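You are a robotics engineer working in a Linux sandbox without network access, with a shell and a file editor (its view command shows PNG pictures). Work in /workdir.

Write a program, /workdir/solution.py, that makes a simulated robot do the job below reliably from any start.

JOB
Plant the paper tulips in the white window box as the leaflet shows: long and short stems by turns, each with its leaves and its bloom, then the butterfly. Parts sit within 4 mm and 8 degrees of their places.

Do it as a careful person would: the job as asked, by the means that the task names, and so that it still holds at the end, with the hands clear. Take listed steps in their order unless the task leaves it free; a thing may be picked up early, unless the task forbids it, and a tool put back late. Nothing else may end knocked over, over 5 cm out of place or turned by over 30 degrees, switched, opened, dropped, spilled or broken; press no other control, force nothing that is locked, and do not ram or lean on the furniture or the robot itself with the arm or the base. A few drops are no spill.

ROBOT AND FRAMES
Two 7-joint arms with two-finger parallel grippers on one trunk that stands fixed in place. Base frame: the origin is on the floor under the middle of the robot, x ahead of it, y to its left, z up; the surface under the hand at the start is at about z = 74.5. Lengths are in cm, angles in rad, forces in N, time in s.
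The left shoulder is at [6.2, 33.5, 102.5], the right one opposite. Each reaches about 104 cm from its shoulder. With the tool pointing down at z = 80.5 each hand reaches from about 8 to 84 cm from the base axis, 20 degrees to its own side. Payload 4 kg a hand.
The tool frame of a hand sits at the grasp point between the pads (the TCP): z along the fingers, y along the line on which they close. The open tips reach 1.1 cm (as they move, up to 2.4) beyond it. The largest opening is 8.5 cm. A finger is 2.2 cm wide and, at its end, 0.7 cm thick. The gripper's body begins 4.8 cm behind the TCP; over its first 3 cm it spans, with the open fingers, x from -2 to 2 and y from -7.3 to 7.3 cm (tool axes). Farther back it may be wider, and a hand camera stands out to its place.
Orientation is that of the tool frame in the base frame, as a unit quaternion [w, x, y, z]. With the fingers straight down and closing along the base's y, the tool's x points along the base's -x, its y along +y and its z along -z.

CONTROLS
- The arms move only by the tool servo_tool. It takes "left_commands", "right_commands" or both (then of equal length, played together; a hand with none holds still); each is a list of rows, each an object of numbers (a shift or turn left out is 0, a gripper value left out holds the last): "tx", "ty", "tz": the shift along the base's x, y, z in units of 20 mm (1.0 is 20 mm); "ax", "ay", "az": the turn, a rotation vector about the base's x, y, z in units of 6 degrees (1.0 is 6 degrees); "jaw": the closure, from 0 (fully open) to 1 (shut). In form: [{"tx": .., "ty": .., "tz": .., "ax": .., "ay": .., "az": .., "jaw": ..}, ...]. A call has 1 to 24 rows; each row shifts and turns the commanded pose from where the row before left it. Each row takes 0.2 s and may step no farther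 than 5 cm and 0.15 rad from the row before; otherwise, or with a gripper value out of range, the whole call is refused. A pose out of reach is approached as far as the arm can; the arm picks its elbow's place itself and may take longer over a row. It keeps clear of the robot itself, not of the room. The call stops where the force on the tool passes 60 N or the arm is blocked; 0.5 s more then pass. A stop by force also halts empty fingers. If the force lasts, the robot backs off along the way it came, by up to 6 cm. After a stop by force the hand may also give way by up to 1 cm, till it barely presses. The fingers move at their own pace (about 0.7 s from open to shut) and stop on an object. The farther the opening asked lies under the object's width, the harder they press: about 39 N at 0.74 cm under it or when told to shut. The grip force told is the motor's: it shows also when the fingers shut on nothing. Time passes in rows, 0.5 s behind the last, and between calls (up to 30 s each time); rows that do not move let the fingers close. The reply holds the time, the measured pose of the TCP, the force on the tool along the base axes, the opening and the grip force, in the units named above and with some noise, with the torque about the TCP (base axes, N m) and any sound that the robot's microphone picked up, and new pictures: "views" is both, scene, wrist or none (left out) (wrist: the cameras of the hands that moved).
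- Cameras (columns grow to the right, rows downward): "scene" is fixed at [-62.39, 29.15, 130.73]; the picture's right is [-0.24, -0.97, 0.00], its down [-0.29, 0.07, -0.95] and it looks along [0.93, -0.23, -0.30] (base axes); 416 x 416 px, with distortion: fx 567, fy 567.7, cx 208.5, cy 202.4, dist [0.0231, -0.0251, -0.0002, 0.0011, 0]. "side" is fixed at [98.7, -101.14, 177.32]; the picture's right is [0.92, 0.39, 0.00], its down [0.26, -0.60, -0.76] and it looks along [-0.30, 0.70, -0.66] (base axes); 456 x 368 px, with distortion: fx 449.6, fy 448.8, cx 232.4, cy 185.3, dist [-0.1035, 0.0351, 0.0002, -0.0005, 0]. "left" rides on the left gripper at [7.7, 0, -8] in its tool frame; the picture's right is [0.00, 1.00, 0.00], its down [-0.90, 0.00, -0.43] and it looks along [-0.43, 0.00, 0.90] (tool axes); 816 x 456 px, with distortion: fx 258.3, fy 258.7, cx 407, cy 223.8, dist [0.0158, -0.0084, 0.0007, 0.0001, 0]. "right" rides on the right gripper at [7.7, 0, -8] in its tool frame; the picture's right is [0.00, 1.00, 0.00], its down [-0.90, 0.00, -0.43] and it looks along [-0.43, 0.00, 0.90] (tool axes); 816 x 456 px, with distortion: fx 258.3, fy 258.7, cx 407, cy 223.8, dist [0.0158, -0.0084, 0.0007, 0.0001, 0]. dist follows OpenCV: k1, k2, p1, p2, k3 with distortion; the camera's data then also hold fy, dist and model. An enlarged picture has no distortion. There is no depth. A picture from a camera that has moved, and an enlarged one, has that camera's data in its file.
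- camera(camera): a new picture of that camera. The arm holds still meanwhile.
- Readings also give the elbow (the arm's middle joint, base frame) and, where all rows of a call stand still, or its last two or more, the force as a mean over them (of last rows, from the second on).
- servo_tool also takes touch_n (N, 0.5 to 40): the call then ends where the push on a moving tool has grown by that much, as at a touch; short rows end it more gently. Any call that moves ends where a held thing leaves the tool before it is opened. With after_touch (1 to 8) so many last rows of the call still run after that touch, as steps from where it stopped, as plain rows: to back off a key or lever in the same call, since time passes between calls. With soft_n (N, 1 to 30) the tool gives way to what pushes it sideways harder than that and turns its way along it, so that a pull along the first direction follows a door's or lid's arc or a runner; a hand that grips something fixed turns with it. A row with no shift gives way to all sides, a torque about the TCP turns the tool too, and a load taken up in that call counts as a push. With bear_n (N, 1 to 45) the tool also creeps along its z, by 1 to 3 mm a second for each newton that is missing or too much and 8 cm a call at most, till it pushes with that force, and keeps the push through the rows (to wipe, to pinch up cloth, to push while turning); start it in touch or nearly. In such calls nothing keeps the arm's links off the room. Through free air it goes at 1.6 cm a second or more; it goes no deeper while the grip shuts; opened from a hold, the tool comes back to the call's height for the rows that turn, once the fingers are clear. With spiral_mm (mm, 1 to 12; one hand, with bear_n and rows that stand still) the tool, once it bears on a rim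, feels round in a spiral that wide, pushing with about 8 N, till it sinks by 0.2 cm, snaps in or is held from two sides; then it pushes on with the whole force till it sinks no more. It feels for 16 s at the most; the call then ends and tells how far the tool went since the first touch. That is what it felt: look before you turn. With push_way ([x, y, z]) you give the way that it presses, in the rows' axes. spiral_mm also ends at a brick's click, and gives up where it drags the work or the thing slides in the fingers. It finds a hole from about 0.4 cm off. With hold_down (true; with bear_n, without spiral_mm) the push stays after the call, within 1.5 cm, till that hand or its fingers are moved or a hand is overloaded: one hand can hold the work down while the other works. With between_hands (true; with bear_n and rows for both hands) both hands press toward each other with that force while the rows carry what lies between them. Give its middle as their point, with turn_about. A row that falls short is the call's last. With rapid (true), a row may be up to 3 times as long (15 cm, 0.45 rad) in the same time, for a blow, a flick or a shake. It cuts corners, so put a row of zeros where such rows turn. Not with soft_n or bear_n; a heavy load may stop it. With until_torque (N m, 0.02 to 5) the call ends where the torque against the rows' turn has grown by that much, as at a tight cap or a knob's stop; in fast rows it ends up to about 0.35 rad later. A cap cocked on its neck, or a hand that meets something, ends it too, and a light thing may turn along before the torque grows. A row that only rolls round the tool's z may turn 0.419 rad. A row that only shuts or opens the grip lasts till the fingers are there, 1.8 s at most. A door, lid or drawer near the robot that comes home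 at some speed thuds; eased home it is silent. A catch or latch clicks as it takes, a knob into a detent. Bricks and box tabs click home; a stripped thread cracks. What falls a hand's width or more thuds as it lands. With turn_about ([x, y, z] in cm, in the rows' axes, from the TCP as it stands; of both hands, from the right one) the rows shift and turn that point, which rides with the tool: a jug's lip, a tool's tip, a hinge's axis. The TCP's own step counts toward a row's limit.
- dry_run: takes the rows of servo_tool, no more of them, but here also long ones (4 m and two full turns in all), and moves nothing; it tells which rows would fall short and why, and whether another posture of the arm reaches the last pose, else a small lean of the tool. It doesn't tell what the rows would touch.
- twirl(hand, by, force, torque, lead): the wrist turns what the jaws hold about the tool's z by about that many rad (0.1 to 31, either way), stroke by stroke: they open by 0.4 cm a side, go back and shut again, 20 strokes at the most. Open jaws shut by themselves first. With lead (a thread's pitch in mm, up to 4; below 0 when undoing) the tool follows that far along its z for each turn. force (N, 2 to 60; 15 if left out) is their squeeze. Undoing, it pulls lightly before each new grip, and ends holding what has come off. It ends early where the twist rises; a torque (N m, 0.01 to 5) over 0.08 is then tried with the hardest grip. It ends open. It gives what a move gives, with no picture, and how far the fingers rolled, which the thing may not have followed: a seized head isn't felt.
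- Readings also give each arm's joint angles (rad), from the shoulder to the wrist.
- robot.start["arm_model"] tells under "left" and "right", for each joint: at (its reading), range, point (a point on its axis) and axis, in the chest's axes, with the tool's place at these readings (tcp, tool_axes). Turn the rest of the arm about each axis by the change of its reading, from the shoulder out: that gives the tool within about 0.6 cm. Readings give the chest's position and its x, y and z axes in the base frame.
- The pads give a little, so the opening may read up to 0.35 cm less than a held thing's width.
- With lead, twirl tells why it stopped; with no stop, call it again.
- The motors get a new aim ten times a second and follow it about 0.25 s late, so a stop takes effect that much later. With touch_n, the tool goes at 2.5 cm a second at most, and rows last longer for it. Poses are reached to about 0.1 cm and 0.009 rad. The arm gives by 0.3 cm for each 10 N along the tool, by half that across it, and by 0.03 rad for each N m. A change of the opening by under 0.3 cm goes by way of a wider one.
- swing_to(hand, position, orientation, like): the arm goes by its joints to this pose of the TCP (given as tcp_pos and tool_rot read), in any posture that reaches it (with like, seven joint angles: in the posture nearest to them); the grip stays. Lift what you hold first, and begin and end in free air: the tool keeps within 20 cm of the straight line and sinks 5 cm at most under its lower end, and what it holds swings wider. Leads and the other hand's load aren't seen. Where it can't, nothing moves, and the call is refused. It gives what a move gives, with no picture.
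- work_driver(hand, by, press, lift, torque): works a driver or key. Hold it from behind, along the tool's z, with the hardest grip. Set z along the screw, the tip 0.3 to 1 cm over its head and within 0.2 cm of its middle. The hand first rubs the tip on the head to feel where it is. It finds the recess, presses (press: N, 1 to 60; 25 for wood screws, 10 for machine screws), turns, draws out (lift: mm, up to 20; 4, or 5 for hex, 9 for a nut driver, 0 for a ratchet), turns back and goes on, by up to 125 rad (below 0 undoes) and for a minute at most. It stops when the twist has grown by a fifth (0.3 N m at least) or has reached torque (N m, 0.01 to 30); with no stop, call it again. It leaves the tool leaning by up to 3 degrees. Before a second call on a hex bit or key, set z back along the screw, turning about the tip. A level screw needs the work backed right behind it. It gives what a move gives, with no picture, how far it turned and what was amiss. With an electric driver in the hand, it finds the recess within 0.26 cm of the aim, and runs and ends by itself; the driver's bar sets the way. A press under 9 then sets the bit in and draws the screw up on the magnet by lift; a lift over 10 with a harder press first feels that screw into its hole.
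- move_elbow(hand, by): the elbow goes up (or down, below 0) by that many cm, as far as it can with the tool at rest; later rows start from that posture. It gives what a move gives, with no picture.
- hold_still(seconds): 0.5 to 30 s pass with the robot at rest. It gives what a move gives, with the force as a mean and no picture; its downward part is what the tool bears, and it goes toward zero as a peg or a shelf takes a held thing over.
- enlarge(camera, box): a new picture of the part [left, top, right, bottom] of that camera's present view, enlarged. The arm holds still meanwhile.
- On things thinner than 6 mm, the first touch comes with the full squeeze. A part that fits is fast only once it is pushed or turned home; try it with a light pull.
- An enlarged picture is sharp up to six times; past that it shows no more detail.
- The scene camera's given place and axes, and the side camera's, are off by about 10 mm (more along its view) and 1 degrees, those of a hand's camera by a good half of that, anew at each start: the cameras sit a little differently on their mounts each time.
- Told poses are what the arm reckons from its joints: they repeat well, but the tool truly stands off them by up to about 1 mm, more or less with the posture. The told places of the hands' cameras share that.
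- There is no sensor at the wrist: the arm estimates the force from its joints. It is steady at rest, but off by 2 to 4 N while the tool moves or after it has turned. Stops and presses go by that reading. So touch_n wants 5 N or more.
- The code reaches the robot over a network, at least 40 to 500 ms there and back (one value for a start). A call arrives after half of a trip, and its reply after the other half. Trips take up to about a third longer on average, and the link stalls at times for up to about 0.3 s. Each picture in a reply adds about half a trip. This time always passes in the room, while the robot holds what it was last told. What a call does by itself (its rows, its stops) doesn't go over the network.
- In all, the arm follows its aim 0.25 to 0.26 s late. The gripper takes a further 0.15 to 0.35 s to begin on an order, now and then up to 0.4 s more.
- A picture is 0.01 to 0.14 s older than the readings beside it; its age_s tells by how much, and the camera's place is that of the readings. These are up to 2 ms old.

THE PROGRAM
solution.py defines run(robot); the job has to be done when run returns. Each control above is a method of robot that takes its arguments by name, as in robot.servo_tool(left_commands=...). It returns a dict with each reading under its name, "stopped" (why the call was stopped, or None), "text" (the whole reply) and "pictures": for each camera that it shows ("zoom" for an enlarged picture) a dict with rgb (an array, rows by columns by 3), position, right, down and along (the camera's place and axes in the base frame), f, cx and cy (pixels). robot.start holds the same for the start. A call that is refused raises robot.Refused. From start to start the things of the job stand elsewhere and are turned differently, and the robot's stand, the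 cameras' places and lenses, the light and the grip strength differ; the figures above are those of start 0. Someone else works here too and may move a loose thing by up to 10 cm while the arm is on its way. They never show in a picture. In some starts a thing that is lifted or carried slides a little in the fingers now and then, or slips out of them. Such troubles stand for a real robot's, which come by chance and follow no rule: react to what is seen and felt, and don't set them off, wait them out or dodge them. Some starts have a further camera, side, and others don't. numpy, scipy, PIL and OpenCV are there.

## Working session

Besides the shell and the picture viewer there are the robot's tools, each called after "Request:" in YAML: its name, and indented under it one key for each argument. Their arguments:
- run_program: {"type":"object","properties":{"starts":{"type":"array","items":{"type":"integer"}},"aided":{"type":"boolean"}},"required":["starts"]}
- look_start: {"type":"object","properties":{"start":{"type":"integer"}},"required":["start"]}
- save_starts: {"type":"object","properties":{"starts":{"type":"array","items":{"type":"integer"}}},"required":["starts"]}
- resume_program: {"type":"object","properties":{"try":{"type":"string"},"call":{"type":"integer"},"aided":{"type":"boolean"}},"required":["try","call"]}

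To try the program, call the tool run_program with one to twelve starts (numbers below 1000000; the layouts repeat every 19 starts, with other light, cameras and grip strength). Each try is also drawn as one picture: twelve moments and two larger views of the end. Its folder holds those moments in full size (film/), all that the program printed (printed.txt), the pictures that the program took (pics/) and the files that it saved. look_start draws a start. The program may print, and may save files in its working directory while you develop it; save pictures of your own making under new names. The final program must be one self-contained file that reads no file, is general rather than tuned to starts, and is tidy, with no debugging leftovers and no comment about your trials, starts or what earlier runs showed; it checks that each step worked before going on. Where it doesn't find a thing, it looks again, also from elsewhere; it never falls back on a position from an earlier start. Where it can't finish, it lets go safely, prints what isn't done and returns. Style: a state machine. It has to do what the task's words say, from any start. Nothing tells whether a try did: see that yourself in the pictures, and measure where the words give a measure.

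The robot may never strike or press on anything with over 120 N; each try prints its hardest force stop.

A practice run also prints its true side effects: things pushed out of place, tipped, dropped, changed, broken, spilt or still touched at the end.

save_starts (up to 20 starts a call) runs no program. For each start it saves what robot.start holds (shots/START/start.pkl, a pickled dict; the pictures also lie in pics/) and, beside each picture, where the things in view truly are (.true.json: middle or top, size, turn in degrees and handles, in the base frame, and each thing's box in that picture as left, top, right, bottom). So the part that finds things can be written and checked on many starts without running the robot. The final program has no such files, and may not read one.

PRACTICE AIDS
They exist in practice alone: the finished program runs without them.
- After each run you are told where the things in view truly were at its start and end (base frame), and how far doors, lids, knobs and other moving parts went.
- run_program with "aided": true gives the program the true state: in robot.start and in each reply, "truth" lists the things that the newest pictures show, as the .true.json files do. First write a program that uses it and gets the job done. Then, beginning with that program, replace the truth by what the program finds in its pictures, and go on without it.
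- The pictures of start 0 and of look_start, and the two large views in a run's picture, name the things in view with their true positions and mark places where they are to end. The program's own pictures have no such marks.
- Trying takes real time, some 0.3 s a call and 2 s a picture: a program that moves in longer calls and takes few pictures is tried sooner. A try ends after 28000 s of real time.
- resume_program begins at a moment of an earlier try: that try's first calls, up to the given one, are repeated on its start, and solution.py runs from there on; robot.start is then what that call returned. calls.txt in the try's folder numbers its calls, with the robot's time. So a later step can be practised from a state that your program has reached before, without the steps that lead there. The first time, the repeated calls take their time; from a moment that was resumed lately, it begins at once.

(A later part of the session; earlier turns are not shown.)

```bash
cd /workdir && ls -la . src && wc -l src/* && cat src/a_geometry.py src/b_robot.py
```

```text
.:
total 96
drwxr-xr-x  8 agent agent  4096 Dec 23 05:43 .
drwxr-xr-x 22 root  root   4096 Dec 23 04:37 ..
-rw-r--r--  1 agent agent  1815 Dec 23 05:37 dev_tail1.py
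-rw-r--r--  1 agent agent  5261 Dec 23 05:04 lib0.py
-rw-r--r--  1 agent agent   676 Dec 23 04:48 mont.py
-rw-r--r--  1 agent agent  2250 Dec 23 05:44 off.py
drwxr-xr-x  2 agent agent  4096 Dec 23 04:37 pics
drwxr-xr-x 23 agent agent  4096 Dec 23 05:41 runs
drwxr-xr-x 21 agent agent  4096 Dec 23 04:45 shots
-rw-r--r--  1 agent agent 37143 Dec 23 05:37 solution.py
drwxr-xr-x  2 agent agent  4096 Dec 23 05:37 src
drwxr-xr-x  3 agent agent  4096 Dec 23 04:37 start0
drwxr-xr-x  2 agent agent  4096 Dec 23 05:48 tmp
-rw-r--r--  1 agent agent   970 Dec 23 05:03 tri.py

src:
total 52
drwxr-xr-x 2 agent agent 4096 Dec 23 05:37 .
drwxr-xr-x 8 agent agent 4096 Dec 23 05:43 ..
-rw-r--r-- 1 agent agent 5024 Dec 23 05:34 a_geometry.py
-rw-r--r-- 1 agent agent 6457 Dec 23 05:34 b_robot.py
-rw-r--r-- 1 agent agent 7945 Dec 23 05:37 c_kit.py
-rw-r--r-- 1 agent agent 8170 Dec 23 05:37 d_arm.py
-rw-r--r-- 1 agent agent 1403 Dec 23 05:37 e_view.py
-rw-r--r-- 1 agent agent 6329 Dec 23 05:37 f_box.py
  139 src/a_geometry.py
  134 src/b_robot.py
  186 src/c_kit.py
  162 src/d_arm.py
   36 src/e_view.py
  124 src/f_box.py
  781 total
"""Plants the paper tulips in the window box as the leaflet shows.

A state machine finds the box, calibrates the hand camera on its holes and locates every part
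by fitting its shape to the pictures. It then fetches, checks and seats one part after another.
Lengths are in cm and poses are 4 x 4 matrices in the base frame, unless a name says otherwise.
"""
from dataclasses import dataclass, field
from functools import lru_cache
from itertools import combinations, product

import cv2
import numpy as np
from scipy import ndimage
from scipy.optimize import least_squares
from scipy.spatial import ConvexHull, cKDTree
from scipy.spatial.transform import Rotation

# ---------------------------------------------------------------------------------------------
# Geometry

X, Y, Z = np.eye(3)
SIGNS = np.array(list(product((-1, 1), repeat=3)))


def length(vectors):
    return np.linalg.norm(vectors, axis=-1)


def unit(vectors):
    vectors = np.asarray(vectors, float)
    return vectors / np.maximum(length(vectors), 1e-9)[..., None]


def pose(position=(0, 0, 0), axes=np.eye(3)):
    result = np.eye(4)
    result[:3, :3], result[:3, 3] = axes, position
    return result


def turn(axis, degrees):
    return pose(axes=Rotation.from_rotvec(np.radians(degrees) * np.asarray(axis)).as_matrix())


def frame(position, y, z):
    """The pose with this z axis and the y axis nearest to y."""
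    z = unit(z)
    x = unit(np.cross(y, z))
    return pose(position, np.column_stack([x, np.cross(z, x), z]))


def inverse(poses):
    return np.linalg.inv(poses)


def carry(poses, points):
    """Points of a frame, or of each of many frames, in the frame that holds it."""
    points = np.asarray(points, float)
    if poses.ndim == 2:
        return points @ poses[:3, :3].T + poses[:3, 3]
    return points @ poses[:, :3, :3].transpose(0, 2, 1) + poses[:, None, :3, 3]


def moved(poses, shift):
    result = poses.copy()
    result[..., :3, 3] += shift
    return result


def backed(poses, distance):
    """Tool poses drawn back along the fingers."""
    return moved(poses, -distance * poses[..., :3, 2])


def rotation_between(start, end):
    return Rotation.from_matrix(end[:3, :3] @ start[:3, :3].T).as_rotvec()


def angle_between(first, second):
    trace = (first[..., :3, :3] * second[..., :3, :3]).sum((-1, -2))
    return np.degrees(np.arccos(np.clip((trace - 1) / 2, -1, 1)))


def twisted(start, step, about):
    """A pose after a small shift (step[:3]) and a turn (step[3:]) about a point."""
    axes = Rotation.from_rotvec(step[3:]).as_matrix()
    return pose(about + step[:3] - axes @ about, axes) @ start


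def straight_path(stops, pace, swivel=0.12):
    """Poses along straight lines through the stops, the first included."""
    path = [stops[0]]
    for start, end in zip(stops, stops[1:]):
        step = np.r_[end[:3, 3] - start[:3, 3], rotation_between(start, end)]
        count = int(max(1, np.ceil(length(step[:3]) / pace), np.ceil(length(step[3:]) / swivel)))
        path += [twisted(start, step * (i + 1) / count, start[:3, 3]) for i in range(count)]


def line(start, end, spacing):
    count = int(np.ceil(length(np.subtract(end, start)) / spacing)) + 1
    return np.linspace(start, end, max(count, 2))


def block(low, high, within=np.eye(4)):
    """A box, as its pose and half sizes, from two opposite corners in a frame."""
    low, high = np.array(low, float), np.array(high, float)
    return within @ pose((low + high) / 2), np.abs(high - low) / 2


class Boxes:
    """A set of solid boxes."""

    def __init__(self, blocks):
        self.blocks = list(blocks)
        frames = inverse(np.array([place for place, _ in self.blocks]))
        self.axes = frames[:, :3, :3].transpose(1, 0, 2).reshape(-1, 3).astype(np.float32)
        self.origins = frames[:, :3, 3].T.reshape(-1, 1).astype(np.float32)
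        self.halves = np.array([half for _, half in self.blocks], np.float32).T[:, :, None]
        self.corners = np.vstack([carry(place, SIGNS * half) for place, half in self.blocks])

    def local(self, points):
        flat = np.asarray(points, np.float32).reshape(-1, 3)
        return (self.axes @ flat.T + self.origins).reshape(3, len(self.blocks), -1)

    def gap(self, points):
        """Each point's distance from the nearest box, below zero inside one."""
        beyond = np.abs(self.local(points)) - self.halves
        outside = np.sqrt((np.maximum(beyond, 0) ** 2).sum(0))
        return (outside + np.minimum(beyond.max(0), 0)).min(0).reshape(np.shape(points)[:-1])

    def hide(self, eye, points, spare=0.4):
        """Whether a box lies between the eye and each point."""
        start = self.local(eye)
        way = self.local(points) - start + 1e-6
        first, second = (-self.halves - start) / way, (self.halves - start) / way
        enter, leave = np.minimum(first, second).max(0), np.maximum(first, second).min(0)
        return ((enter < leave) & (enter > 0) & (enter < 1 - spare / length(points - eye))).any(0)


# ---------------------------------------------------------------------------------------------
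# The robot's build

UPPER_ARM, FOREARM, HAND_LENGTH = 42.08, 31.44, 30.95
SHOULDERS = {"right": np.array([6, -33, 102.48]), "left": np.array([6, 33, 102.48])}
JOINT_SENSE = {"right": np.array([1, 1, -1, 1, -1, 1, -1]), "left": np.array([-1, 1, 1, 1, 1, 1, 1])}
JOINT_LOW = np.array([-3.054, -2.199, -3.054, 0.035, -3.054, -2.042, -3.054])
JOINT_HIGH = np.array([3.054, 2.199, 3.054, 2.53, 3.054, 2.042, 3.054])
ELBOW_SWIVELS = np.radians(np.arange(-60, 61, 15))
ARM_RADIUS = 5.5
FULL_OPENING = 8.52
PAD_LENGTH, PAD_WIDTH = 3.75, 2.2
CAMERA_MOUNT = frame((7.7, 0, -8), (-0.9026, 0, -0.4305), (-0.4305, 0, 0.9026))


def tip_reach(opening):
    """How far the finger tips reach beyond the TCP at this opening."""
    return np.sqrt(5.75 ** 2 - (opening / 2 - 0.56) ** 2) - 3.3


@lru_cache(maxsize=None)
def hand_shape(opening):
    """The hand as boxes in the tool frame. The first two are the pads."""
    inner, tip = opening / 2, tip_reach(opening)
    crank = 0.8 * (1 - opening / FULL_OPENING)
    rocker = (3.06 + 3.17 * np.cos(crank - 0.12), -8.35 + 3.17 * np.sin(crank - 0.12))
    knuckle = (inner + 2.56, tip - 5.1)

    def link(start, end, half_width, half_thickness):
        start, end = np.r_[0, start], np.r_[0, end]
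        half = np.array([half_width, half_thickness, length(end - start) / 2 + 0.4])
        return frame((start + end) / 2, np.cross(end - start, X), end - start), half

    finger = [
        block((-1.1, inner, tip - PAD_LENGTH), (1.1, inner + 0.75, tip)),
        block((-0.8, inner + 0.7, tip - 4.4), (0.8, inner + 1.45, tip - 1.3)),
        link((inner + 0.8, tip - 4.45), knuckle, 1.35, 0.55),
        link(knuckle, rocker, 1.35, 0.55),
        link((inner + 0.76, tip - 4.45), (1.32, -7.75), 1.95, 0.55),
    ]
    both = [(side @ place, half) for place, half in finger for side in (np.eye(4), turn(Z, 180))]
    return Boxes(both + [
        block((-2, -6.0, -9.6), (2, 6.0, -6.2)),
        block((-3.8, -4.3, -14), (3.8, 4.3, -7.8)),
        block((6.2, -1.4, -12), (9.8, 1.4, -6.6)),
        block((-4.7, -4.8, -19), (9.2, 4.8, -11.8)),
        block((-5.9, -2.5, -14.5), (0, 2.5, -10.6)),
        block((-4.6, -4.6, -HAND_LENGTH - 3), (4.6, 4.6, -14)),
    ])


def arm_frames(side, joints):
    """The tool's pose, and each joint's axis and a point on it."""
    axes, place = np.eye(3), SHOULDERS[side]
    joint_axes, joint_points = np.empty((7, 3)), np.empty((7, 3))
    hand = 1 if side == "right" else -1
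    links = ((0, 0), (-1.18, 0), (0, UPPER_ARM), (1.28, 0), (0, FOREARM), (0, 0), (0, HAND_LENGTH))
    for i, (aside, onward) in enumerate(links):
        angle = joints[i] * JOINT_SENSE[side][i]
        c, s = np.cos(angle), np.sin(angle)
        joint_axes[i], joint_points[i] = axes[:, 2 - i % 2] * JOINT_SENSE[side][i], place
        axes = axes @ ([[c, 0, s], [0, 1, 0], [-s, 0, c]] if i % 2 else [[c, -s, 0], [s, c, 0], [0, 0, 1]])
        place = place + axes @ (0, hand * aside, onward)
    return pose(place, axes * (-1, -1, 1)), joint_axes, joint_points


def joint_strain(joints):
    """How awkward a posture is; without end at the joints' limits."""
    room = np.minimum(joints - JOINT_LOW, JOINT_HIGH - joints)
    near_limit = (np.maximum(0.45 - room, 0) ** 2).sum(-1)
    twist = (joints ** 2 * (0.12, 0, 0.12, 0, 0.1, 0, 0.06)).sum(-1)
    return np.where(room.min(-1) > 0.07, 8 * near_limit + twist, np.inf)


def postures(side, tools, near=None):
    """The best joint angles for each tool pose, with their cost and the elbow's place."""
    def dot(a, b):
        return (a * b).sum(-1)

    def spin(angle, a, b):
        return np.cos(angle)[..., None] * a + np.sin(angle)[..., None] * b

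    wrist = (backed(tools, HAND_LENGTH)[:, :3, 3] - SHOULDERS[side])[:, None]
    span, way = length(wrist), unit(wrist)
    along = (UPPER_ARM ** 2 - FOREARM ** 2 + span ** 2) / (2 * span)
    across = np.sqrt(np.maximum(UPPER_ARM ** 2 - along ** 2, 0))
    up = unit(Z - way * way[..., 2:])
    elbow = way * along[..., None] + across[..., None] * spin(ELBOW_SWIVELS, up, np.cross(way, up))
    upper, fore = unit(elbow), unit(wrist - elbow)
    q1, q2 = np.arctan2(upper[..., 1], upper[..., 0]), np.arccos(upper[..., 2])
    y2 = spin(q1, Y, -X)
    x2 = np.cross(y2, upper)
    q3, q4 = np.arctan2(dot(fore, y2), dot(fore, x2)), np.arccos(np.clip(dot(fore, upper), -1, 1))
    y4 = spin(q3, y2, -x2)
    tool_x, tool_y, tool_z = (tools[:, None, :3, i] for i in range(3))
    q5 = np.arctan2(dot(tool_z, y4), dot(tool_z, np.cross(y4, fore)))
    q6 = np.arccos(np.clip(dot(tool_z, fore), -1, 1))
    q7 = np.arctan2(-dot(tool_y, fore), dot(tool_x, fore))
    branches = []
    for shoulder, hand in product((0, 1), repeat=2):
        flips = np.pi * np.array([shoulder, 0, shoulder, 0, hand, 0, hand])
        angles = np.stack([q1, q2 * (1 - 2 * shoulder), q3, q4, q5, q6 * (1 - 2 * hand), q7], -1)
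        branches.append((angles + flips + np.pi) % (2 * np.pi) - np.pi)
    joints = np.concatenate(branches, 1) * JOINT_SENSE[side]
    cost = joint_strain(joints) + np.tile(ELBOW_SWIVELS, 4) ** 2
    if near is not None:
        cost += 0.15 * ((joints - near) ** 2).sum(-1)
    cost[(span[:, 0] >= UPPER_ARM + FOREARM) | (wrist[:, 0, 0] < 12)] = np.inf
    rows, best = np.arange(len(tools)), cost.argmin(1)
    return joints[rows, best], cost[rows, best], elbow[rows, best % len(ELBOW_SWIVELS)] + SHOULDERS[side]


def follow(side, joints, path):
    """Joint angles and elbow places as the servo follows a path; None if it would fall short."""
    track, elbows = [], []
    for goal in path:
        before = joints
        for _ in range(12):
            tool, axes, points = arm_frames(side, joints)
            error = np.r_[(goal[:3, 3] - tool[:3, 3]) / 100, rotation_between(tool, goal)]
            if length(error * (5, 5, 5, 1, 1, 1)) < 0.003:
                break
            jacobian = np.vstack([np.cross(axes, tool[:3, 3] - points).T / 100, axes.T])
            step = jacobian.T @ np.linalg.solve(jacobian @ jacobian.T + 1e-5 * np.eye(6), error)
            joints = joints + step / max(1, np.abs(step).max() / 0.2)
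        else:
            return None
        if np.abs(joints - before).max() > 0.6 or np.isinf(joint_strain(joints)):
            return None
        track.append(joints)
        elbows.append(points[3])
    return np.array(track), np.array(elbows)
```

```bash
cd /workdir && cat src/c_kit.py src/d_arm.py
```

```text
# ---------------------------------------------------------------------------------------------
# The kit. Its frame lies on the mat under hole 1, with x along the row and y toward the leaflet.

SURFACE_HEIGHT = 74.5
MAT_THICKNESS = 0.9
SOIL_LEVEL, HOLE_DEPTH, SOCKET_DEPTH = 4.5, 3.5, 2.0
HOLES = np.array([(x, 0, SOIL_LEVEL) for x in (0, 5.5, 11, 16.5, 22, 27.7)])
RACK_LEVEL = 2.65
RACK_HOLES = np.array([(-14, y, RACK_LEVEL) for y in np.arange(-16.5, 9, 5)])
PEGS = [(x, -15) for x in np.arange(-0.5, 28, 7)] + [(40.8, y) for y in np.arange(-17, 10, 6.5)]
MAT = ((-23.3, -22.3, -MAT_THICKNESS), (49.6, 31, 0))
WINDOW_BOX = ((-3.5, -3.5, 0), (30.8, 3.5, SOIL_LEVEL + 0.1))
RACK = ((-15.5, -18.7, 0), (-12.5, 10.7, RACK_LEVEL))
TABLES = ((-24.8, -23.8, -40), (140, 34, -MAT_THICKNESS))
WALL = ((-200, 34, -75), (200, 80, 150))
CLOTH = ((59, -3, -2), (84, 24, 10))
LEAFLET = ((-7.5, 0, 0), (34.8, 12, 30.5), pose((0, 11, 0)) @ turn(X, -30))
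BLOOM_ORDER = ("red", "yellow", "pink", "purple", "orange")


class Shape:
    """A kind of part: convex pieces, and the turns that leave it as it was."""

    def __init__(self, pieces, symmetries):
        self.pieces = [np.array(piece, float) for piece in pieces]
        self.symmetries = np.array(symmetries)
        self.corners = np.vstack(self.pieces)
        self.skin = self.sample(0.2)
        self.points = np.vstack([self.thin_out(self.skin, 0.7), self.thin_out(self.corners, 0.3)])
        self.middle = self.skin.mean(0)
        self.radius = length(self.corners - self.middle).max()

    def sample(self, spacing):
        points = []
        for piece in self.pieces:
            for a, b, c in piece[ConvexHull(piece).simplices]:
                points += [line(a, end, spacing) for end in line(b, c, spacing)]
        return self.thin_out(np.vstack(points), spacing)

    @staticmethod
    def thin_out(points, spacing):
        return points[np.unique(np.round(points / spacing), axis=0, return_index=True)[1]]


def turns_about_z(count):
    return [turn(Z, 360 * i / count) for i in range(count)]


def round_piece(*rings):
    angles = np.radians(np.arange(0, 360, 22.5))
    return [(r * np.cos(a), r * np.sin(a), z) for r, z in rings for a in angles]


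def square_piece(*rings):
    return [(x * half, y * half, z) for half, z in rings for x in (-1, 1) for y in (-1, 1)]


def stem_shape(size):
    rod = round_piece((0.33, 0), (0.5, 0.4), (0.5, size - 0.4), (0.33, size))
    ends = (np.eye(4), pose((0, 0, size)) @ turn(X, 180))
    return Shape([rod], [end @ spin for end in ends for spin in turns_about_z(24)])


def leaf_shape():
    half = np.array([(0, 3.41, 7.0), (1.3, 1.67, 4.43), (1.03, 1.03, 2.4), (0, 0.92, 0.86)])
    half = np.vstack([half, half + (0, 0.08, -0.03)])
    blades = [half * (x, y, 1) for x in (-1, 1) for y in (-1, 1)]
    return Shape([square_piece((0.88, 0), (1.03, 2.8))] + blades, turns_about_z(2))


def bloom_shape():
    body = square_piece((0.85, 0), (1.65, 1.15), (1.65, 2.25), (1.55, 3.03))
    bud = square_piece((0.9, 3.03)) + [(0, 0, 4.73)]
    petal = [(1.85, 0, 5.0), (1.55, 1.55, 3.03), (1.55, -1.55, 3.03), (1.65, 0, 2.25), (1.1, 0, 3.03)]
    return Shape([body, bud] + [carry(spin, petal) for spin in turns_about_z(4)], turns_about_z(4))


def butterfly_shape():
    stick = round_piece((0.24, 0), (0.4, 0.4), (0.4, 9.85))
    upper = np.array([(0.2, 0.55, 10.32), (2.49, 1.18, 11.77), (2.19, 1.13, 9.6), (0.2, 0.55, 9.3)])
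    lower = np.array([(0.2, 0.55, 9.15), (1.8, 1.02, 9.4), (1.89, 1.05, 8.0), (0.71, 0.7, 7.42)])
    wings = [np.vstack([wing, wing + (0, 0.14, 0)]) * (x, 1, 1) for wing in (upper, lower) for x in (-1, 1)]
    return Shape([stick] + wings, [np.eye(4)])


LONG_STEM, SHORT_STEM = stem_shape(16), stem_shape(13)
LEAF, BLOOM, BUTTERFLY = leaf_shape(), bloom_shape(), butterfly_shape()
STEMS = (LONG_STEM, SHORT_STEM)


@dataclass(eq=False)
class Part:
    """One loose part: where it was last seen (None when that is unknown), and in which views."""
    name: str
    shape: Shape
    colour: str
    place: np.ndarray = None
    views: list = field(default_factory=list)

    @property
    def middle(self):
        return carry(self.place, self.shape.middle)


def kit_parts():
    parts = [Part("long stem", LONG_STEM, "green") for _ in range(3)]
    parts += [Part("short stem", SHORT_STEM, "green") for _ in range(2)]
    parts += [Part("leaf pair", LEAF, "green") for _ in range(5)]
    parts += [Part(f"{colour} bloom", BLOOM, colour) for colour in BLOOM_ORDER]
    return parts + [Part("butterfly", BUTTERFLY, "blue")]


def fixture_points():
    """The kit's thin and sharp fixtures as points: pegs and upper edges."""
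    points = [line((x, y, 0.3), (x, y, 1.8), 0.8) + 0.3 * SIGNS[i] * (1, 1, 0) for x, y in PEGS for i in (0, 2, 4, 6)]
    for low, high, *within in (WINDOW_BOX, RACK, LEAFLET):
        ring = [(low[0], low[1]), (high[0], low[1]), (high[0], high[1]), (low[0], high[1])]
        edges = [line((*a, high[2]), (*b, high[2]), 1.0) for a, b in zip(ring, ring[1:] + ring[:1])]
        points.append(carry(within[0] if within else np.eye(4), np.vstack(edges)))
    return np.vstack(points)


class Obstacles:
    """What a hand has to keep clear of: solid boxes and clouds of points."""

    def __init__(self, blocks, points=()):
        self.solids = Boxes(blocks)
        self.points = np.vstack([np.full((1, 3), 1e3), *points]).astype(np.float32)

    def hand_gap(self, tools, opening, load=None):
        """The least gap round the hand at each tool pose. A load is given by points in the tool frame."""
        hand = hand_shape(round(float(opening), 1))
        probes = hand.corners
        if load is not None:
            probes = np.vstack([probes, load])
            hand = Boxes(hand.blocks + [bounding_block(load)])
        gaps = [np.minimum(self.solids.gap(carry(some, probes)).min(1), cloud_gap(hand, some, self.points))
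                for some in np.array_split(tools, len(tools) // 300 + 1)]
        return np.concatenate(gaps)

    def arm_gap(self, tools, elbows):
        wrists = backed(tools, HAND_LENGTH)[:, None, :3, 3]
        probes = wrists + np.linspace(0, 1, 6)[:, None] * (elbows[:, None] - wrists)
        return np.minimum(self.solids.gap(probes), cKDTree(self.points).query(probes)[0]).min(1) - ARM_RADIUS


def bounding_block(points):
    middle = points.mean(0)
    within = pose(middle, np.linalg.svd(points - middle, full_matrices=False)[2].T)
    local = carry(inverse(within), points)
    return block(local.min(0), local.max(0), within)


def cloud_gap(boxes, tools, points, enough=3.0):
    """The least gap between boxes that ride on the tool and a cloud of points, for each tool pose."""
    local = carry(inverse(tools).astype(np.float32), points)
    near = ((local > boxes.corners.min(0) - enough) & (local < boxes.corners.max(0) + enough)).all(-1)
    gaps = np.full(near.shape, enough, np.float32)
    gaps[near] = boxes.gap(local[near])
    return np.minimum(gaps.min(1), enough)


class Scene:
    """What is known of the table."""

    def __init__(self):
        self.kit = None
        self.parts = kit_parts()

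    def located(self, but=()):
        return [part for part in self.parts if part.place is not None and part not in but]

    def fixtures(self):
        solids = [block(*corners, self.kit) for corners in (MAT, TABLES, WINDOW_BOX, RACK, WALL, CLOTH)]
        return solids + [block(*LEAFLET[:2], self.kit @ LEAFLET[2])]

    def obstacles(self, but=(), keep_above=None):
        if self.kit is None:
            return Obstacles([block((-200, -200, 0), (200, 200, SURFACE_HEIGHT + 25))])
        solids = self.fixtures()
        if keep_above is not None:
            solids.append(block((*TABLES[0][:2], 0), (*TABLES[1][:2], keep_above), self.kit))
        clouds = [carry(part.place, part.shape.points) for part in self.located(but)]
        return Obstacles(solids, clouds + [carry(self.kit, fixture_points())])


# ---------------------------------------------------------------------------------------------
# Moving an arm


class Setback(Exception):
    """A step did not work."""


class Arm:
    def __init__(self, robot, side):
        self.robot, self.side = robot, side
        self.camera_error = np.eye(4)
        self.calibrated = self.parked = False
        self.read(robot.start)
        self.opening = self.width

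    def read(self, reply):
        w, x, y, z = reply[f"{self.side}_tool_rot"]
        self.tool = pose(reply[f"{self.side}_tcp_pos"], Rotation.from_quat([x, y, z, w]).as_matrix())
        self.joints = np.array(reply[f"{self.side}_joint angles"])
        self.width = reply[f"{self.side}_grip_width"]
        self.force = np.array(reply[f"{self.side}_wrist_force"])
        self.stopped = reply.get("stopped")

    def play(self, rows, **options):
        """Runs servo rows; False if they were stopped."""
        for first in range(0, len(rows), 24):
            try:
                self.read(self.robot.servo_tool(**{f"{self.side}_commands": rows[first:first + 24]}, **options))
            except self.robot.Refused as refusal:
                raise Setback(f"the move was refused ({refusal})")
            if self.stopped:
                return False
        return True

    def jaw(self, opening):
        self.opening = float(np.clip(opening, 0, FULL_OPENING))
        return {"jaw": 1 - self.opening / FULL_OPENING}

    def glide(self, stops, pace=4.0, opening=None, **options):
        """Moves along straight lines through the stops, by pace cm a row."""
        rows = []
        for start, end in zip([self.tool, *stops], stops):
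            path = straight_path([start, end], pace, min(0.14, 0.06 * pace))
            shift, swivel = (path[1] - start)[:3, 3] / 2, np.degrees(rotation_between(start, path[1])) / 6
            row = dict(zip(("tx", "ty", "tz", "ax", "ay", "az"), map(float, (*shift, *swivel))))
            rows += [dict(row) for _ in path[1:]] + [{"tx": 0.0}]
        if opening is not None:
            rows[0].update(self.jaw(opening))
        return self.play(rows[:-1], **options)

    def set_fingers(self, opening):
        self.play([self.jaw(opening), {"tx": 0.0}])

    def is_at(self, goal, tolerance=0.6):
        return length((goal - self.tool)[:3, 3]) < tolerance and angle_between(goal, self.tool) < 4 * tolerance

    def settle(self, goal, point, tolerance=0.05):
        """Trims the pose until a point of the tool frame is where the goal pose puts it."""
        for _ in range(4):
            miss = carry(goal, point) - carry(self.tool, point)
            skew = angle_between(goal, self.tool) > 0.7
            if length(miss * (1, 1, 0.4)) < tolerance and not skew:
                break
            self.glide([goal if skew else moved(self.tool, miss)], pace=1.0)

    def swing(self, goal, joints):
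        x, y, z, w = Rotation.from_matrix(goal[:3, :3]).as_quat().tolist()
        try:
            self.read(self.robot.swing_to(hand=self.side, position=goal[:3, 3].tolist(),
                                          orientation=[w, x, y, z], like=joints.tolist()))
        except self.robot.Refused:
            return False
        return not self.stopped

    def posture_for(self, stops):
        """Joint angles at the first stop from which the servo can follow the rest, or None."""
        for near in (self.joints, None):
            for guide in (len(stops) // 2, 0):
                joints, cost, _ = postures(self.side, stops[guide][None], near)
                back = np.isfinite(cost[0]) and follow(self.side, joints[0], straight_path(stops[guide::-1], 2.0))
                if back and follow(self.side, back[0][-1], straight_path(stops, 2.0)):
                    return back[0][-1]
        return None

    def path_is_clear(self, path, obstacles, opening, load, margin):
        """Whether the hand keeps the margin, or near the ends as much as it has there."""
        gaps = obstacles.hand_gap(path, opening, load)
        come = np.r_[0, np.cumsum(length(np.diff(path[:, :3, 3], axis=0)) + angle_between(path[1:], path[:-1]) / 5)]
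        needed = np.minimum(gaps[0] + 0.15 * come, gaps[-1] + 0.15 * (come[-1] - come)) - 0.3
        return (gaps >= np.minimum(needed, margin)).all()

    def travel(self, goal, obstacles, opening=None, load=None, then=()):
        """Goes to the goal by a clear way, in a posture that can go on through the poses in then."""
        self.parked = False
        widest = self.width if opening is None else max(opening, self.width)
        for _ in range(3):
            if any(self.try_way(way, obstacles, widest, opening, load, then) for way in self.ways_to(goal)):
                if self.stopped:
                    raise Setback(f"stopped on the way ({self.stopped})")
                if self.is_at(goal):
                    return
        raise Setback("no clear way")

    def ways_to(self, goal):
        """Ways from here to the goal, the lowest first: where it leaves, where it arrives, and how."""
        here = self.tool
        high = max(here[2, 3], goal[2, 3])
        yield here, goal, goal, "servo"
        for rise, how in [*product((0, 4, 9), ("servo",)), *product((0, 5, 10, 16, 24), ("swing", "servo"))]:
            yield moved(here, (high + rise - here[2, 3]) * Z), moved(goal, (high + rise - goal[2, 3]) * Z), goal, how

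    def try_way(self, way, obstacles, widest, opening, load, then):
        """Takes the way if it is clear and the joints can follow; tells whether it did."""
        leave, arrive, goal, how = way
        if how == "servo":
            path = straight_path([self.tool, leave, arrive, goal], 1.5)
            if not self.path_is_clear(path, obstacles, widest, load, 1.5):
                return False
            onward = straight_path([goal, *then], 2.0)
            track = follow(self.side, self.joints, [*path, *onward])
            if not track or obstacles.arm_gap(np.vstack([path, onward]), track[1]).min() < 1:
                return False
            best = postures(self.side, goal[None])
            if length(track[1][len(path)] - best[2][0]) > 18 or joint_strain(track[0][len(path)]) > best[1][0] + 1:
                return False
            self.glide(self.distinct([leave, arrive, goal]), opening=opening)
            return True
        rising = straight_path([self.tool, leave], 1.5)
        first, last = follow(self.side, self.joints, rising), self.posture_for([arrive, goal, *then])
        if not first or last is None:
            return False
        frames = [arm_frames(self.side, joints) for joints in np.linspace(first[0][-1], last, 40)]
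        arc, elbows = np.array([f[0] for f in frames]), np.array([f[2][3] for f in frames])
        path = np.vstack([rising, arc, straight_path([arrive, goal], 1.5)])
        if not self.path_is_clear(path, obstacles, widest, load, 2.5) or obstacles.arm_gap(arc, elbows).min() < 2:
            return False
        if not self.is_at(leave) and not self.glide([leave]):
            return True
        if not self.swing(arrive, last):
            return bool(self.stopped)
        self.glide([goal], opening=opening)
        return True

    def distinct(self, stops):
        """The stops without those that repeat the pose before them."""
        kept = [end for start, end in zip([self.tool, *stops], stops) if not np.allclose(start, end, atol=0.01)]
        return kept or stops[-1:]

    def photograph(self, target=None, span=None):
        """A view of the hand camera: all of it, or enlarged to span cm round a target."""
        width, middle = 816, np.array([408, 228])
        if target is not None:
            x, y, depth = carry(inverse(self.tool @ CAMERA_MOUNT @ self.camera_error), target)
            width = np.clip(258 * span * 816 / 456 / depth, 140, 816)
            middle = middle + 258 * np.array([x, y]) / depth
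        half = np.array([width, width * 456 / 816]) / 2
        middle = np.clip(middle, half, (816, 456) - half)
        box = np.round([*(middle - half), *(middle + half)]).astype(int).tolist()
        return View(self.robot.enlarge(camera=self.side, box=box)["pictures"]["zoom"], self)
```

```bash
cd /workdir && cat src/e_view.py src/f_box.py dev_tail1.py off.py mont.py
```

```text
# ---------------------------------------------------------------------------------------------
# Pictures


class View:
    """One picture of a hand camera."""

    def __init__(self, picture, arm):
        self.rgb, self.arm, self.tool, self.opening = picture["rgb"], arm, arm.tool, arm.width
        self.focal, self.centre = picture["f"], np.array([picture["cx"], picture["cy"]])
        self.told = frame(picture["position"], picture["down"], picture["along"])
        self.size = np.array(self.rgb.shape[1::-1])

    @property
    def camera(self):
        return self.told @ self.arm.camera_error

    @property
    def eye(self):
        return self.camera[:3, 3]

    def project(self, points, camera=None):
        """The pixels and depths of points."""
        local = carry(inverse(self.camera if camera is None else camera), points)
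        depth = np.maximum(local[..., 2], 0.5)
        return self.centre + self.focal * local[..., :2] / depth[..., None], depth

    def contains(self, pixels, border=0):
        return ((pixels >= border) & (pixels <= self.size - 1 - border)).all(-1)

    def on_level(self, pixels, height):
        """The points at this height that show at these pixels."""
        rays = np.c_[(pixels - self.centre) / self.focal, np.ones(len(pixels))] @ self.camera[:3, :3].T
        return self.eye + rays * (height - self.eye[2]) / np.minimum(rays[:, 2:], -1e-3)


# ---------------------------------------------------------------------------------------------
# Finding the window box, and calibrating a hand camera on its holes


def dark_spots(view, radius):
    """Pixels of small dark spots on a brownish ground, the plainest first."""
    rgb = view.rgb.astype(np.float32) + 8
    shade = np.log(rgb.mean(2))
    kernel = cv2.getStructuringElement(cv2.MORPH_ELLIPSE, (2 * int(radius * 1.8) + 3,) * 2)
    depth = cv2.morphologyEx(cv2.GaussianBlur(shade, (0, 0), radius / 2), cv2.MORPH_BLACKHAT, kernel)
    around = cv2.GaussianBlur(rgb, (0, 0), 2 * radius)
    brown = (around[..., 0] > 1.1 * around[..., 2]) & (around[..., 0] > around[..., 1])
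    rows, columns = np.nonzero((depth == cv2.dilate(depth, kernel)) & (depth > 0.12) & brown)
    order = np.argsort(-depth[rows, columns])[:120]
    return np.c_[columns, rows][order].astype(float)


def find_kit(view):
    """The kit's frame, from a row of six dark spots; None if the view shows no such row."""
    level = SURFACE_HEIGHT + MAT_THICKNESS + SOIL_LEVEL
    spots = view.on_level(dark_spots(view, 0.5 * view.focal / (view.eye[2] - level)), level)
    spots = spots[length(spots - view.eye) < 110]
    best, least = None, 0.35
    if len(spots) < len(HOLES):
        return None
    tree = cKDTree(spots)
    for first, last in combinations(spots, 2):
        if abs(length(last - first) / HOLES[-1, 0] - 1) < 0.12:
            if np.cross(Z, last - first) @ first < 0:
                first, last = last, first
            miss = tree.query(first + HOLES[:, :1] / HOLES[-1, 0] * (last - first))[0].max()
            if miss < least:
                best, least = frame(first - SOIL_LEVEL * Z, np.cross(Z, last - first), Z), miss
    return best


def hole_pixel(view, hole, reach):
    """The middle of the round dark hole that shows within reach cm of its expected place, or None."""
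    pixel, depth = view.project(hole)
    scale = view.focal / depth
    half = int((reach + 1.0) * scale) + 2
    if not view.contains(pixel, half):
        return None
    corner = np.round(pixel).astype(int) - half
    patch = view.rgb[corner[1]:corner[1] + 2 * half + 1, corner[0]:corner[0] + 2 * half + 1].astype(np.float32)
    shade = cv2.GaussianBlur(patch.mean(2), (0, 0), 0.6)
    rim = carry(pose(hole), round_piece((0.5, 0)))
    spread = np.cov((view.project(rim)[0] - pixel).T, bias=True) * 2
    offsets = np.indices(shade.shape)[::-1].reshape(2, -1).T

    def radii(middle):
        away = offsets - middle
        return np.sqrt((away @ np.linalg.inv(spread) * away).sum(1)).reshape(shade.shape)

    smooth = cv2.GaussianBlur(shade, (0, 0), 0.25 * scale)
    contrast = smooth / (cv2.GaussianBlur(np.minimum(shade, np.median(shade)), (0, 0), 0.9 * scale) + 1)
    middle = offsets[np.where(length(offsets - half) < reach * scale, contrast.ravel(), 9).argmin()].astype(float)
    for _ in range(4):
        radius = radii(middle)
        ring, core = shade[(radius > 1.35) & (radius < 1.9)], shade[radius < 0.6]
        if len(core) < 3 or np.median(core) > 0.75 * np.median(ring):
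            return None
        ground, dark = np.median(ring), np.median(core)
        weights = np.clip(2 * (ground - shade) / (ground - dark) - 0.5, 0, 1) * (radius < 1.45)
        middle = weights.ravel() @ offsets / weights.sum()
    fill = weights.sum() / (np.pi * np.sqrt(np.linalg.det(spread)))
    plain = np.percentile(np.abs(ring - ground), 90) < 0.6 * (ground - dark)
    return corner + middle if plain and 0.5 < fill < 1.4 else None


def calibrate(arm, views, kit):
    """Fits the camera's true seat on the hand, and the kit's frame, to the holes in the views."""
    def unpack(values):
        place = twisted(kit, np.r_[values[6:9], 0, 0, values[9]], kit[:3, 3])
        return twisted(np.eye(4), values[:6], np.zeros(3)), place

    def misses(values):
        error, place = unpack(values)
        result = [values[:3] / 0.6, values[3:6] / 0.012, values[10:] / 0.03]
        for view, slack, found in zip(views, values[10:].reshape(-1, 3), sightings):
            camera = moved(view.told @ error, slack)
            result += [(view.project(carry(place, HOLES[i]), camera)[0] - pixel) / 0.25 for i, pixel in found]
        return np.concatenate(result)

    values, place = np.zeros(10 + 3 * len(views)), kit
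    for reach in (2.0, 0.8, 0.4):
        pixels = [[hole_pixel(view, hole, reach) for hole in carry(place, HOLES)] for view in views]
        sightings = [[(i, pixel) for i, pixel in enumerate(row) if pixel is not None] for row in pixels]
        if sum(len(found) >= 3 for found in sightings) < 4:
            raise Setback("too few views of the holes")
        fit = least_squares(misses, values, loss="soft_l1", f_scale=1.5)
        values = fit.x
        arm.camera_error, place = unpack(values)
    if np.median(np.abs(fit.fun[len(values) - 4:])) > 2:
        raise Setback("the views of the holes disagree")
    arm.calibrated = True
    return place


def looking_at(target, distance, heading, dip):
    """The tool pose whose camera looks at the target from a distance, by heading and dip in degrees."""
    camera = turn(Z, heading) @ turn(Y, dip) @ frame(-distance * X, -Z, X)
    return moved(camera, target) @ inverse(CAMERA_MOUNT)


def vantages(arm, target, distance, obstacles, earlier=(), screens=None):
    """Reachable tool poses for a view of the target, best first: unlike the earlier views, and near."""
    options = product((distance, 1.25 * distance), range(0, 360, 20), (45, 55, 65, 78, 90))
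    tools = np.array([looking_at(target, *option) for option in options])
    _, cost, elbows = postures(arm.side, tools)
    tools, cost, elbows = (values[np.isfinite(cost)] for values in (tools, cost, elbows))
    if not len(tools):
        return []
    cameras = tools @ CAMERA_MOUNT
    clear = (obstacles.hand_gap(tools, 3.0) > 2.5) & (obstacles.arm_gap(tools, elbows) > 3)
    if screens is not None:
        clear &= ~screens.hide(target, cameras[:, :3, 3])
    cost += length(cameras[:, :3, 3] - target) / distance + angle_between(tools, arm.tool) / 250
    for view in earlier:
        apart = np.degrees(np.arccos(np.clip(-cameras[:, :3, 2] @ unit(view.eye - target), -1, 1)))
        cost += np.maximum(50 - apart, 0) / 14
    return list(tools[clear][np.argsort(cost[clear])])



import pickle, time, sys
np.set_printoptions(precision=2,suppress=True,linewidth=170)
def dump(views,name):
    pickle.dump([dict(rgb=v.rgb,tool=v.tool,opening=v.opening,focal=v.focal,centre=v.centre,told=v.told,size=v.size,side=v.arm.side) for v in views],open(name,'wb'))
def hand_pose(pos,heading,tilt):
    return moved(turn(Z,heading)@turn(Y,-tilt)@turn(X,180),pos)
def run(robot):
    A,B=Arm(robot,'right'),Arm(robot,'left');S=Scene()
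    B.glide([moved(B.tool,(114-B.tool[2,3])*Z)]);A.glide([moved(A.tool,(114-A.tool[2,3])*Z)])
    B.glide([moved(B.tool,np.array([24,52,114])-B.tool[:3,3])])
    A.travel(hand_pose((58,-16,114),15,30),S.obstacles(),opening=2.0)
    v=A.photograph();V=[v];Zs=[]
    S.kit=find_kit(v);print('kit',S.kit is not None and (S.kit[:3,3],np.degrees(np.arctan2(S.kit[1,0],S.kit[0,0]))),v.size,v.focal,v.centre)
    if S.kit is None: dump(V,'wide.pkl');return
    ob=S.obstacles(keep_above=18)
    for u in (-10,8,26,44):
        tg=carry(S.kit,(u,-5,2));got=[]
        for k in range(2):
            for T in vantages(A,tg,30,ob,got+V[-3:-len(got) or None][:0])[:4]:
                t0=time.process_time()
                try: A.travel(T,ob)
                except Setback as e: print('setback',e);continue
                got.append(A.photograph());V.append(got[-1])
                print(u,carry(inverse(S.kit),got[-1].eye),A.joints,(inverse(A.tool)@got[-1].told)[:3,3],round(time.process_time()-t0,2));break
        if u==8: Zs.append(A.photograph(carry(S.kit@LEAFLET[2],(13.6,0,15)),34))
        if u==44: Zs.append(A.photograph(carry(S.kit,(60,0,0)),40))
    dump(V,'wide.pkl');dump(Zs,'zoom.pkl')
    S.kit=calibrate(A,V,S.kit);print('kit',S.kit[:3,3],np.degrees(np.arctan2(S.kit[1,0],S.kit[0,0])),A.camera_error[:3,3],np.degrees(rotation_between(np.eye(4),A.camera_error)))
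import glob,pickle,json,time,sys,types
exec(''.join(open(f).read() for f in sorted(glob.glob('/workdir/src/[a-z]_*.py'))))
np.set_printoptions(precision=2,suppress=True,linewidth=190)
def truth(s):
    T={}
    for f in glob.glob(f'/workdir/shots/{s%19}/pics/*.true.json'):
        for t in json.load(open(f))['things']: T[(t['name'],tuple(t['centre']))]=t
    return list(T.values())
def true_kit(s):
    st=[t for t in truth(s) if t['name']=='short paper stem'];yaw=st[0]['yaw'];R=turn(Z,yaw)
    c=np.mean([t['centre'] for t in st],0);c[2]=75.4
    return moved(R,c+carry(R,(14,14,0)))
def mkviews(L,arm):
    V=[]
    for d in L:
        v=View.__new__(View);v.__dict__.update(d);v.arm=arm;v.cache={};V.append(v)
    return V
def load(d,cal=True):
    arm=types.SimpleNamespace(camera_error=np.eye(4),side='right')
    V=mkviews(pickle.load(open(d+'/wide.pkl','rb')),arm);S=Scene();S.kit=find_kit(V[0])
    if cal and S.kit is not None: S.kit=calibrate(arm,V,S.kit)
    return S,V,arm
RUNS=[d for d in sorted(glob.glob('/workdir/runs/01[01]_*')) if not d.endswith(('t10','t14'))]
def num(d): return int(d.split('start')[-1])
def save(name,ims,cols,scale=1.0):
    ims=[cv2.resize(np.ascontiguousarray(i[...,::-1]),None,fx=scale,fy=scale,interpolation=cv2.INTER_AREA if scale<1 else cv2.INTER_CUBIC) for i in ims]
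    H=max(i.shape[0] for i in ims);W=max(i.shape[1] for i in ims);M=np.zeros(((len(ims)+cols-1)//cols*H,cols*W,3),np.uint8)
    for k,i in enumerate(ims): M[k//cols*H:k//cols*H+i.shape[0],k%cols*W:k%cols*W+i.shape[1]]=i
    cv2.imwrite('/workdir/tmp/'+name,M)
def true_parts(s):
    out=[]
    for t in truth(s):
        n=t['name'];sh=LONG_STEM if 'long' in n else SHORT_STEM if 'short' in n else LEAF if 'leaf' in n else BLOOM if 'tulip' in n else BUTTERFLY
        col='green' if sh in (LONG_STEM,SHORT_STEM,LEAF) else n.split()[0]
        P=moved(turn(Z,t['yaw']),np.array(t['centre'])-t['size'][2]/2*Z) if t['tilt']<5 else None
        p=Part(n,sh,col,P);p.t=t;out.append(p)
    return out
def sil(v,shape,P,pieces=None):
    m=np.zeros(v.rgb.shape[:2],np.uint8)
    for pc in (pieces or shape.pieces):
        cv2.fillConvexPoly(m,cv2.convexHull(np.round(v.project(carry(P,pc))[0]*16).astype(np.int32)),1,shift=4)
    return m
import sys,cv2,numpy as np
# usage: mont.py out cols scale [r] files
out,cols,sc=sys.argv[1],int(sys.argv[2]),float(sys.argv[3]);fs=sys.argv[4:]
rot=fs[0]=='r'
if rot: fs=fs[1:]
ims=[]
for f in fs:
    im=cv2.imread(f)
    if rot: im=im[::-1,::-1].copy()
    im=cv2.resize(im,None,fx=sc,fy=sc,interpolation=cv2.INTER_AREA if sc<1 else cv2.INTER_CUBIC)
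    cv2.putText(im,f.split('/')[-1][:-4],(3,14),0,.5,(0,255,255),1);ims.append(im)
H=max(i.shape[0] for i in ims);W=max(i.shape[1] for i in ims)
rows=(len(ims)+cols-1)//cols
M=np.zeros((rows*H,cols*W,3),np.uint8)
for k,i in enumerate(ims): M[k//cols*H:k//cols*H+i.shape[0],k%cols*W:k%cols*W+i.shape[1]]=i
cv2.imwrite(out,M)
```

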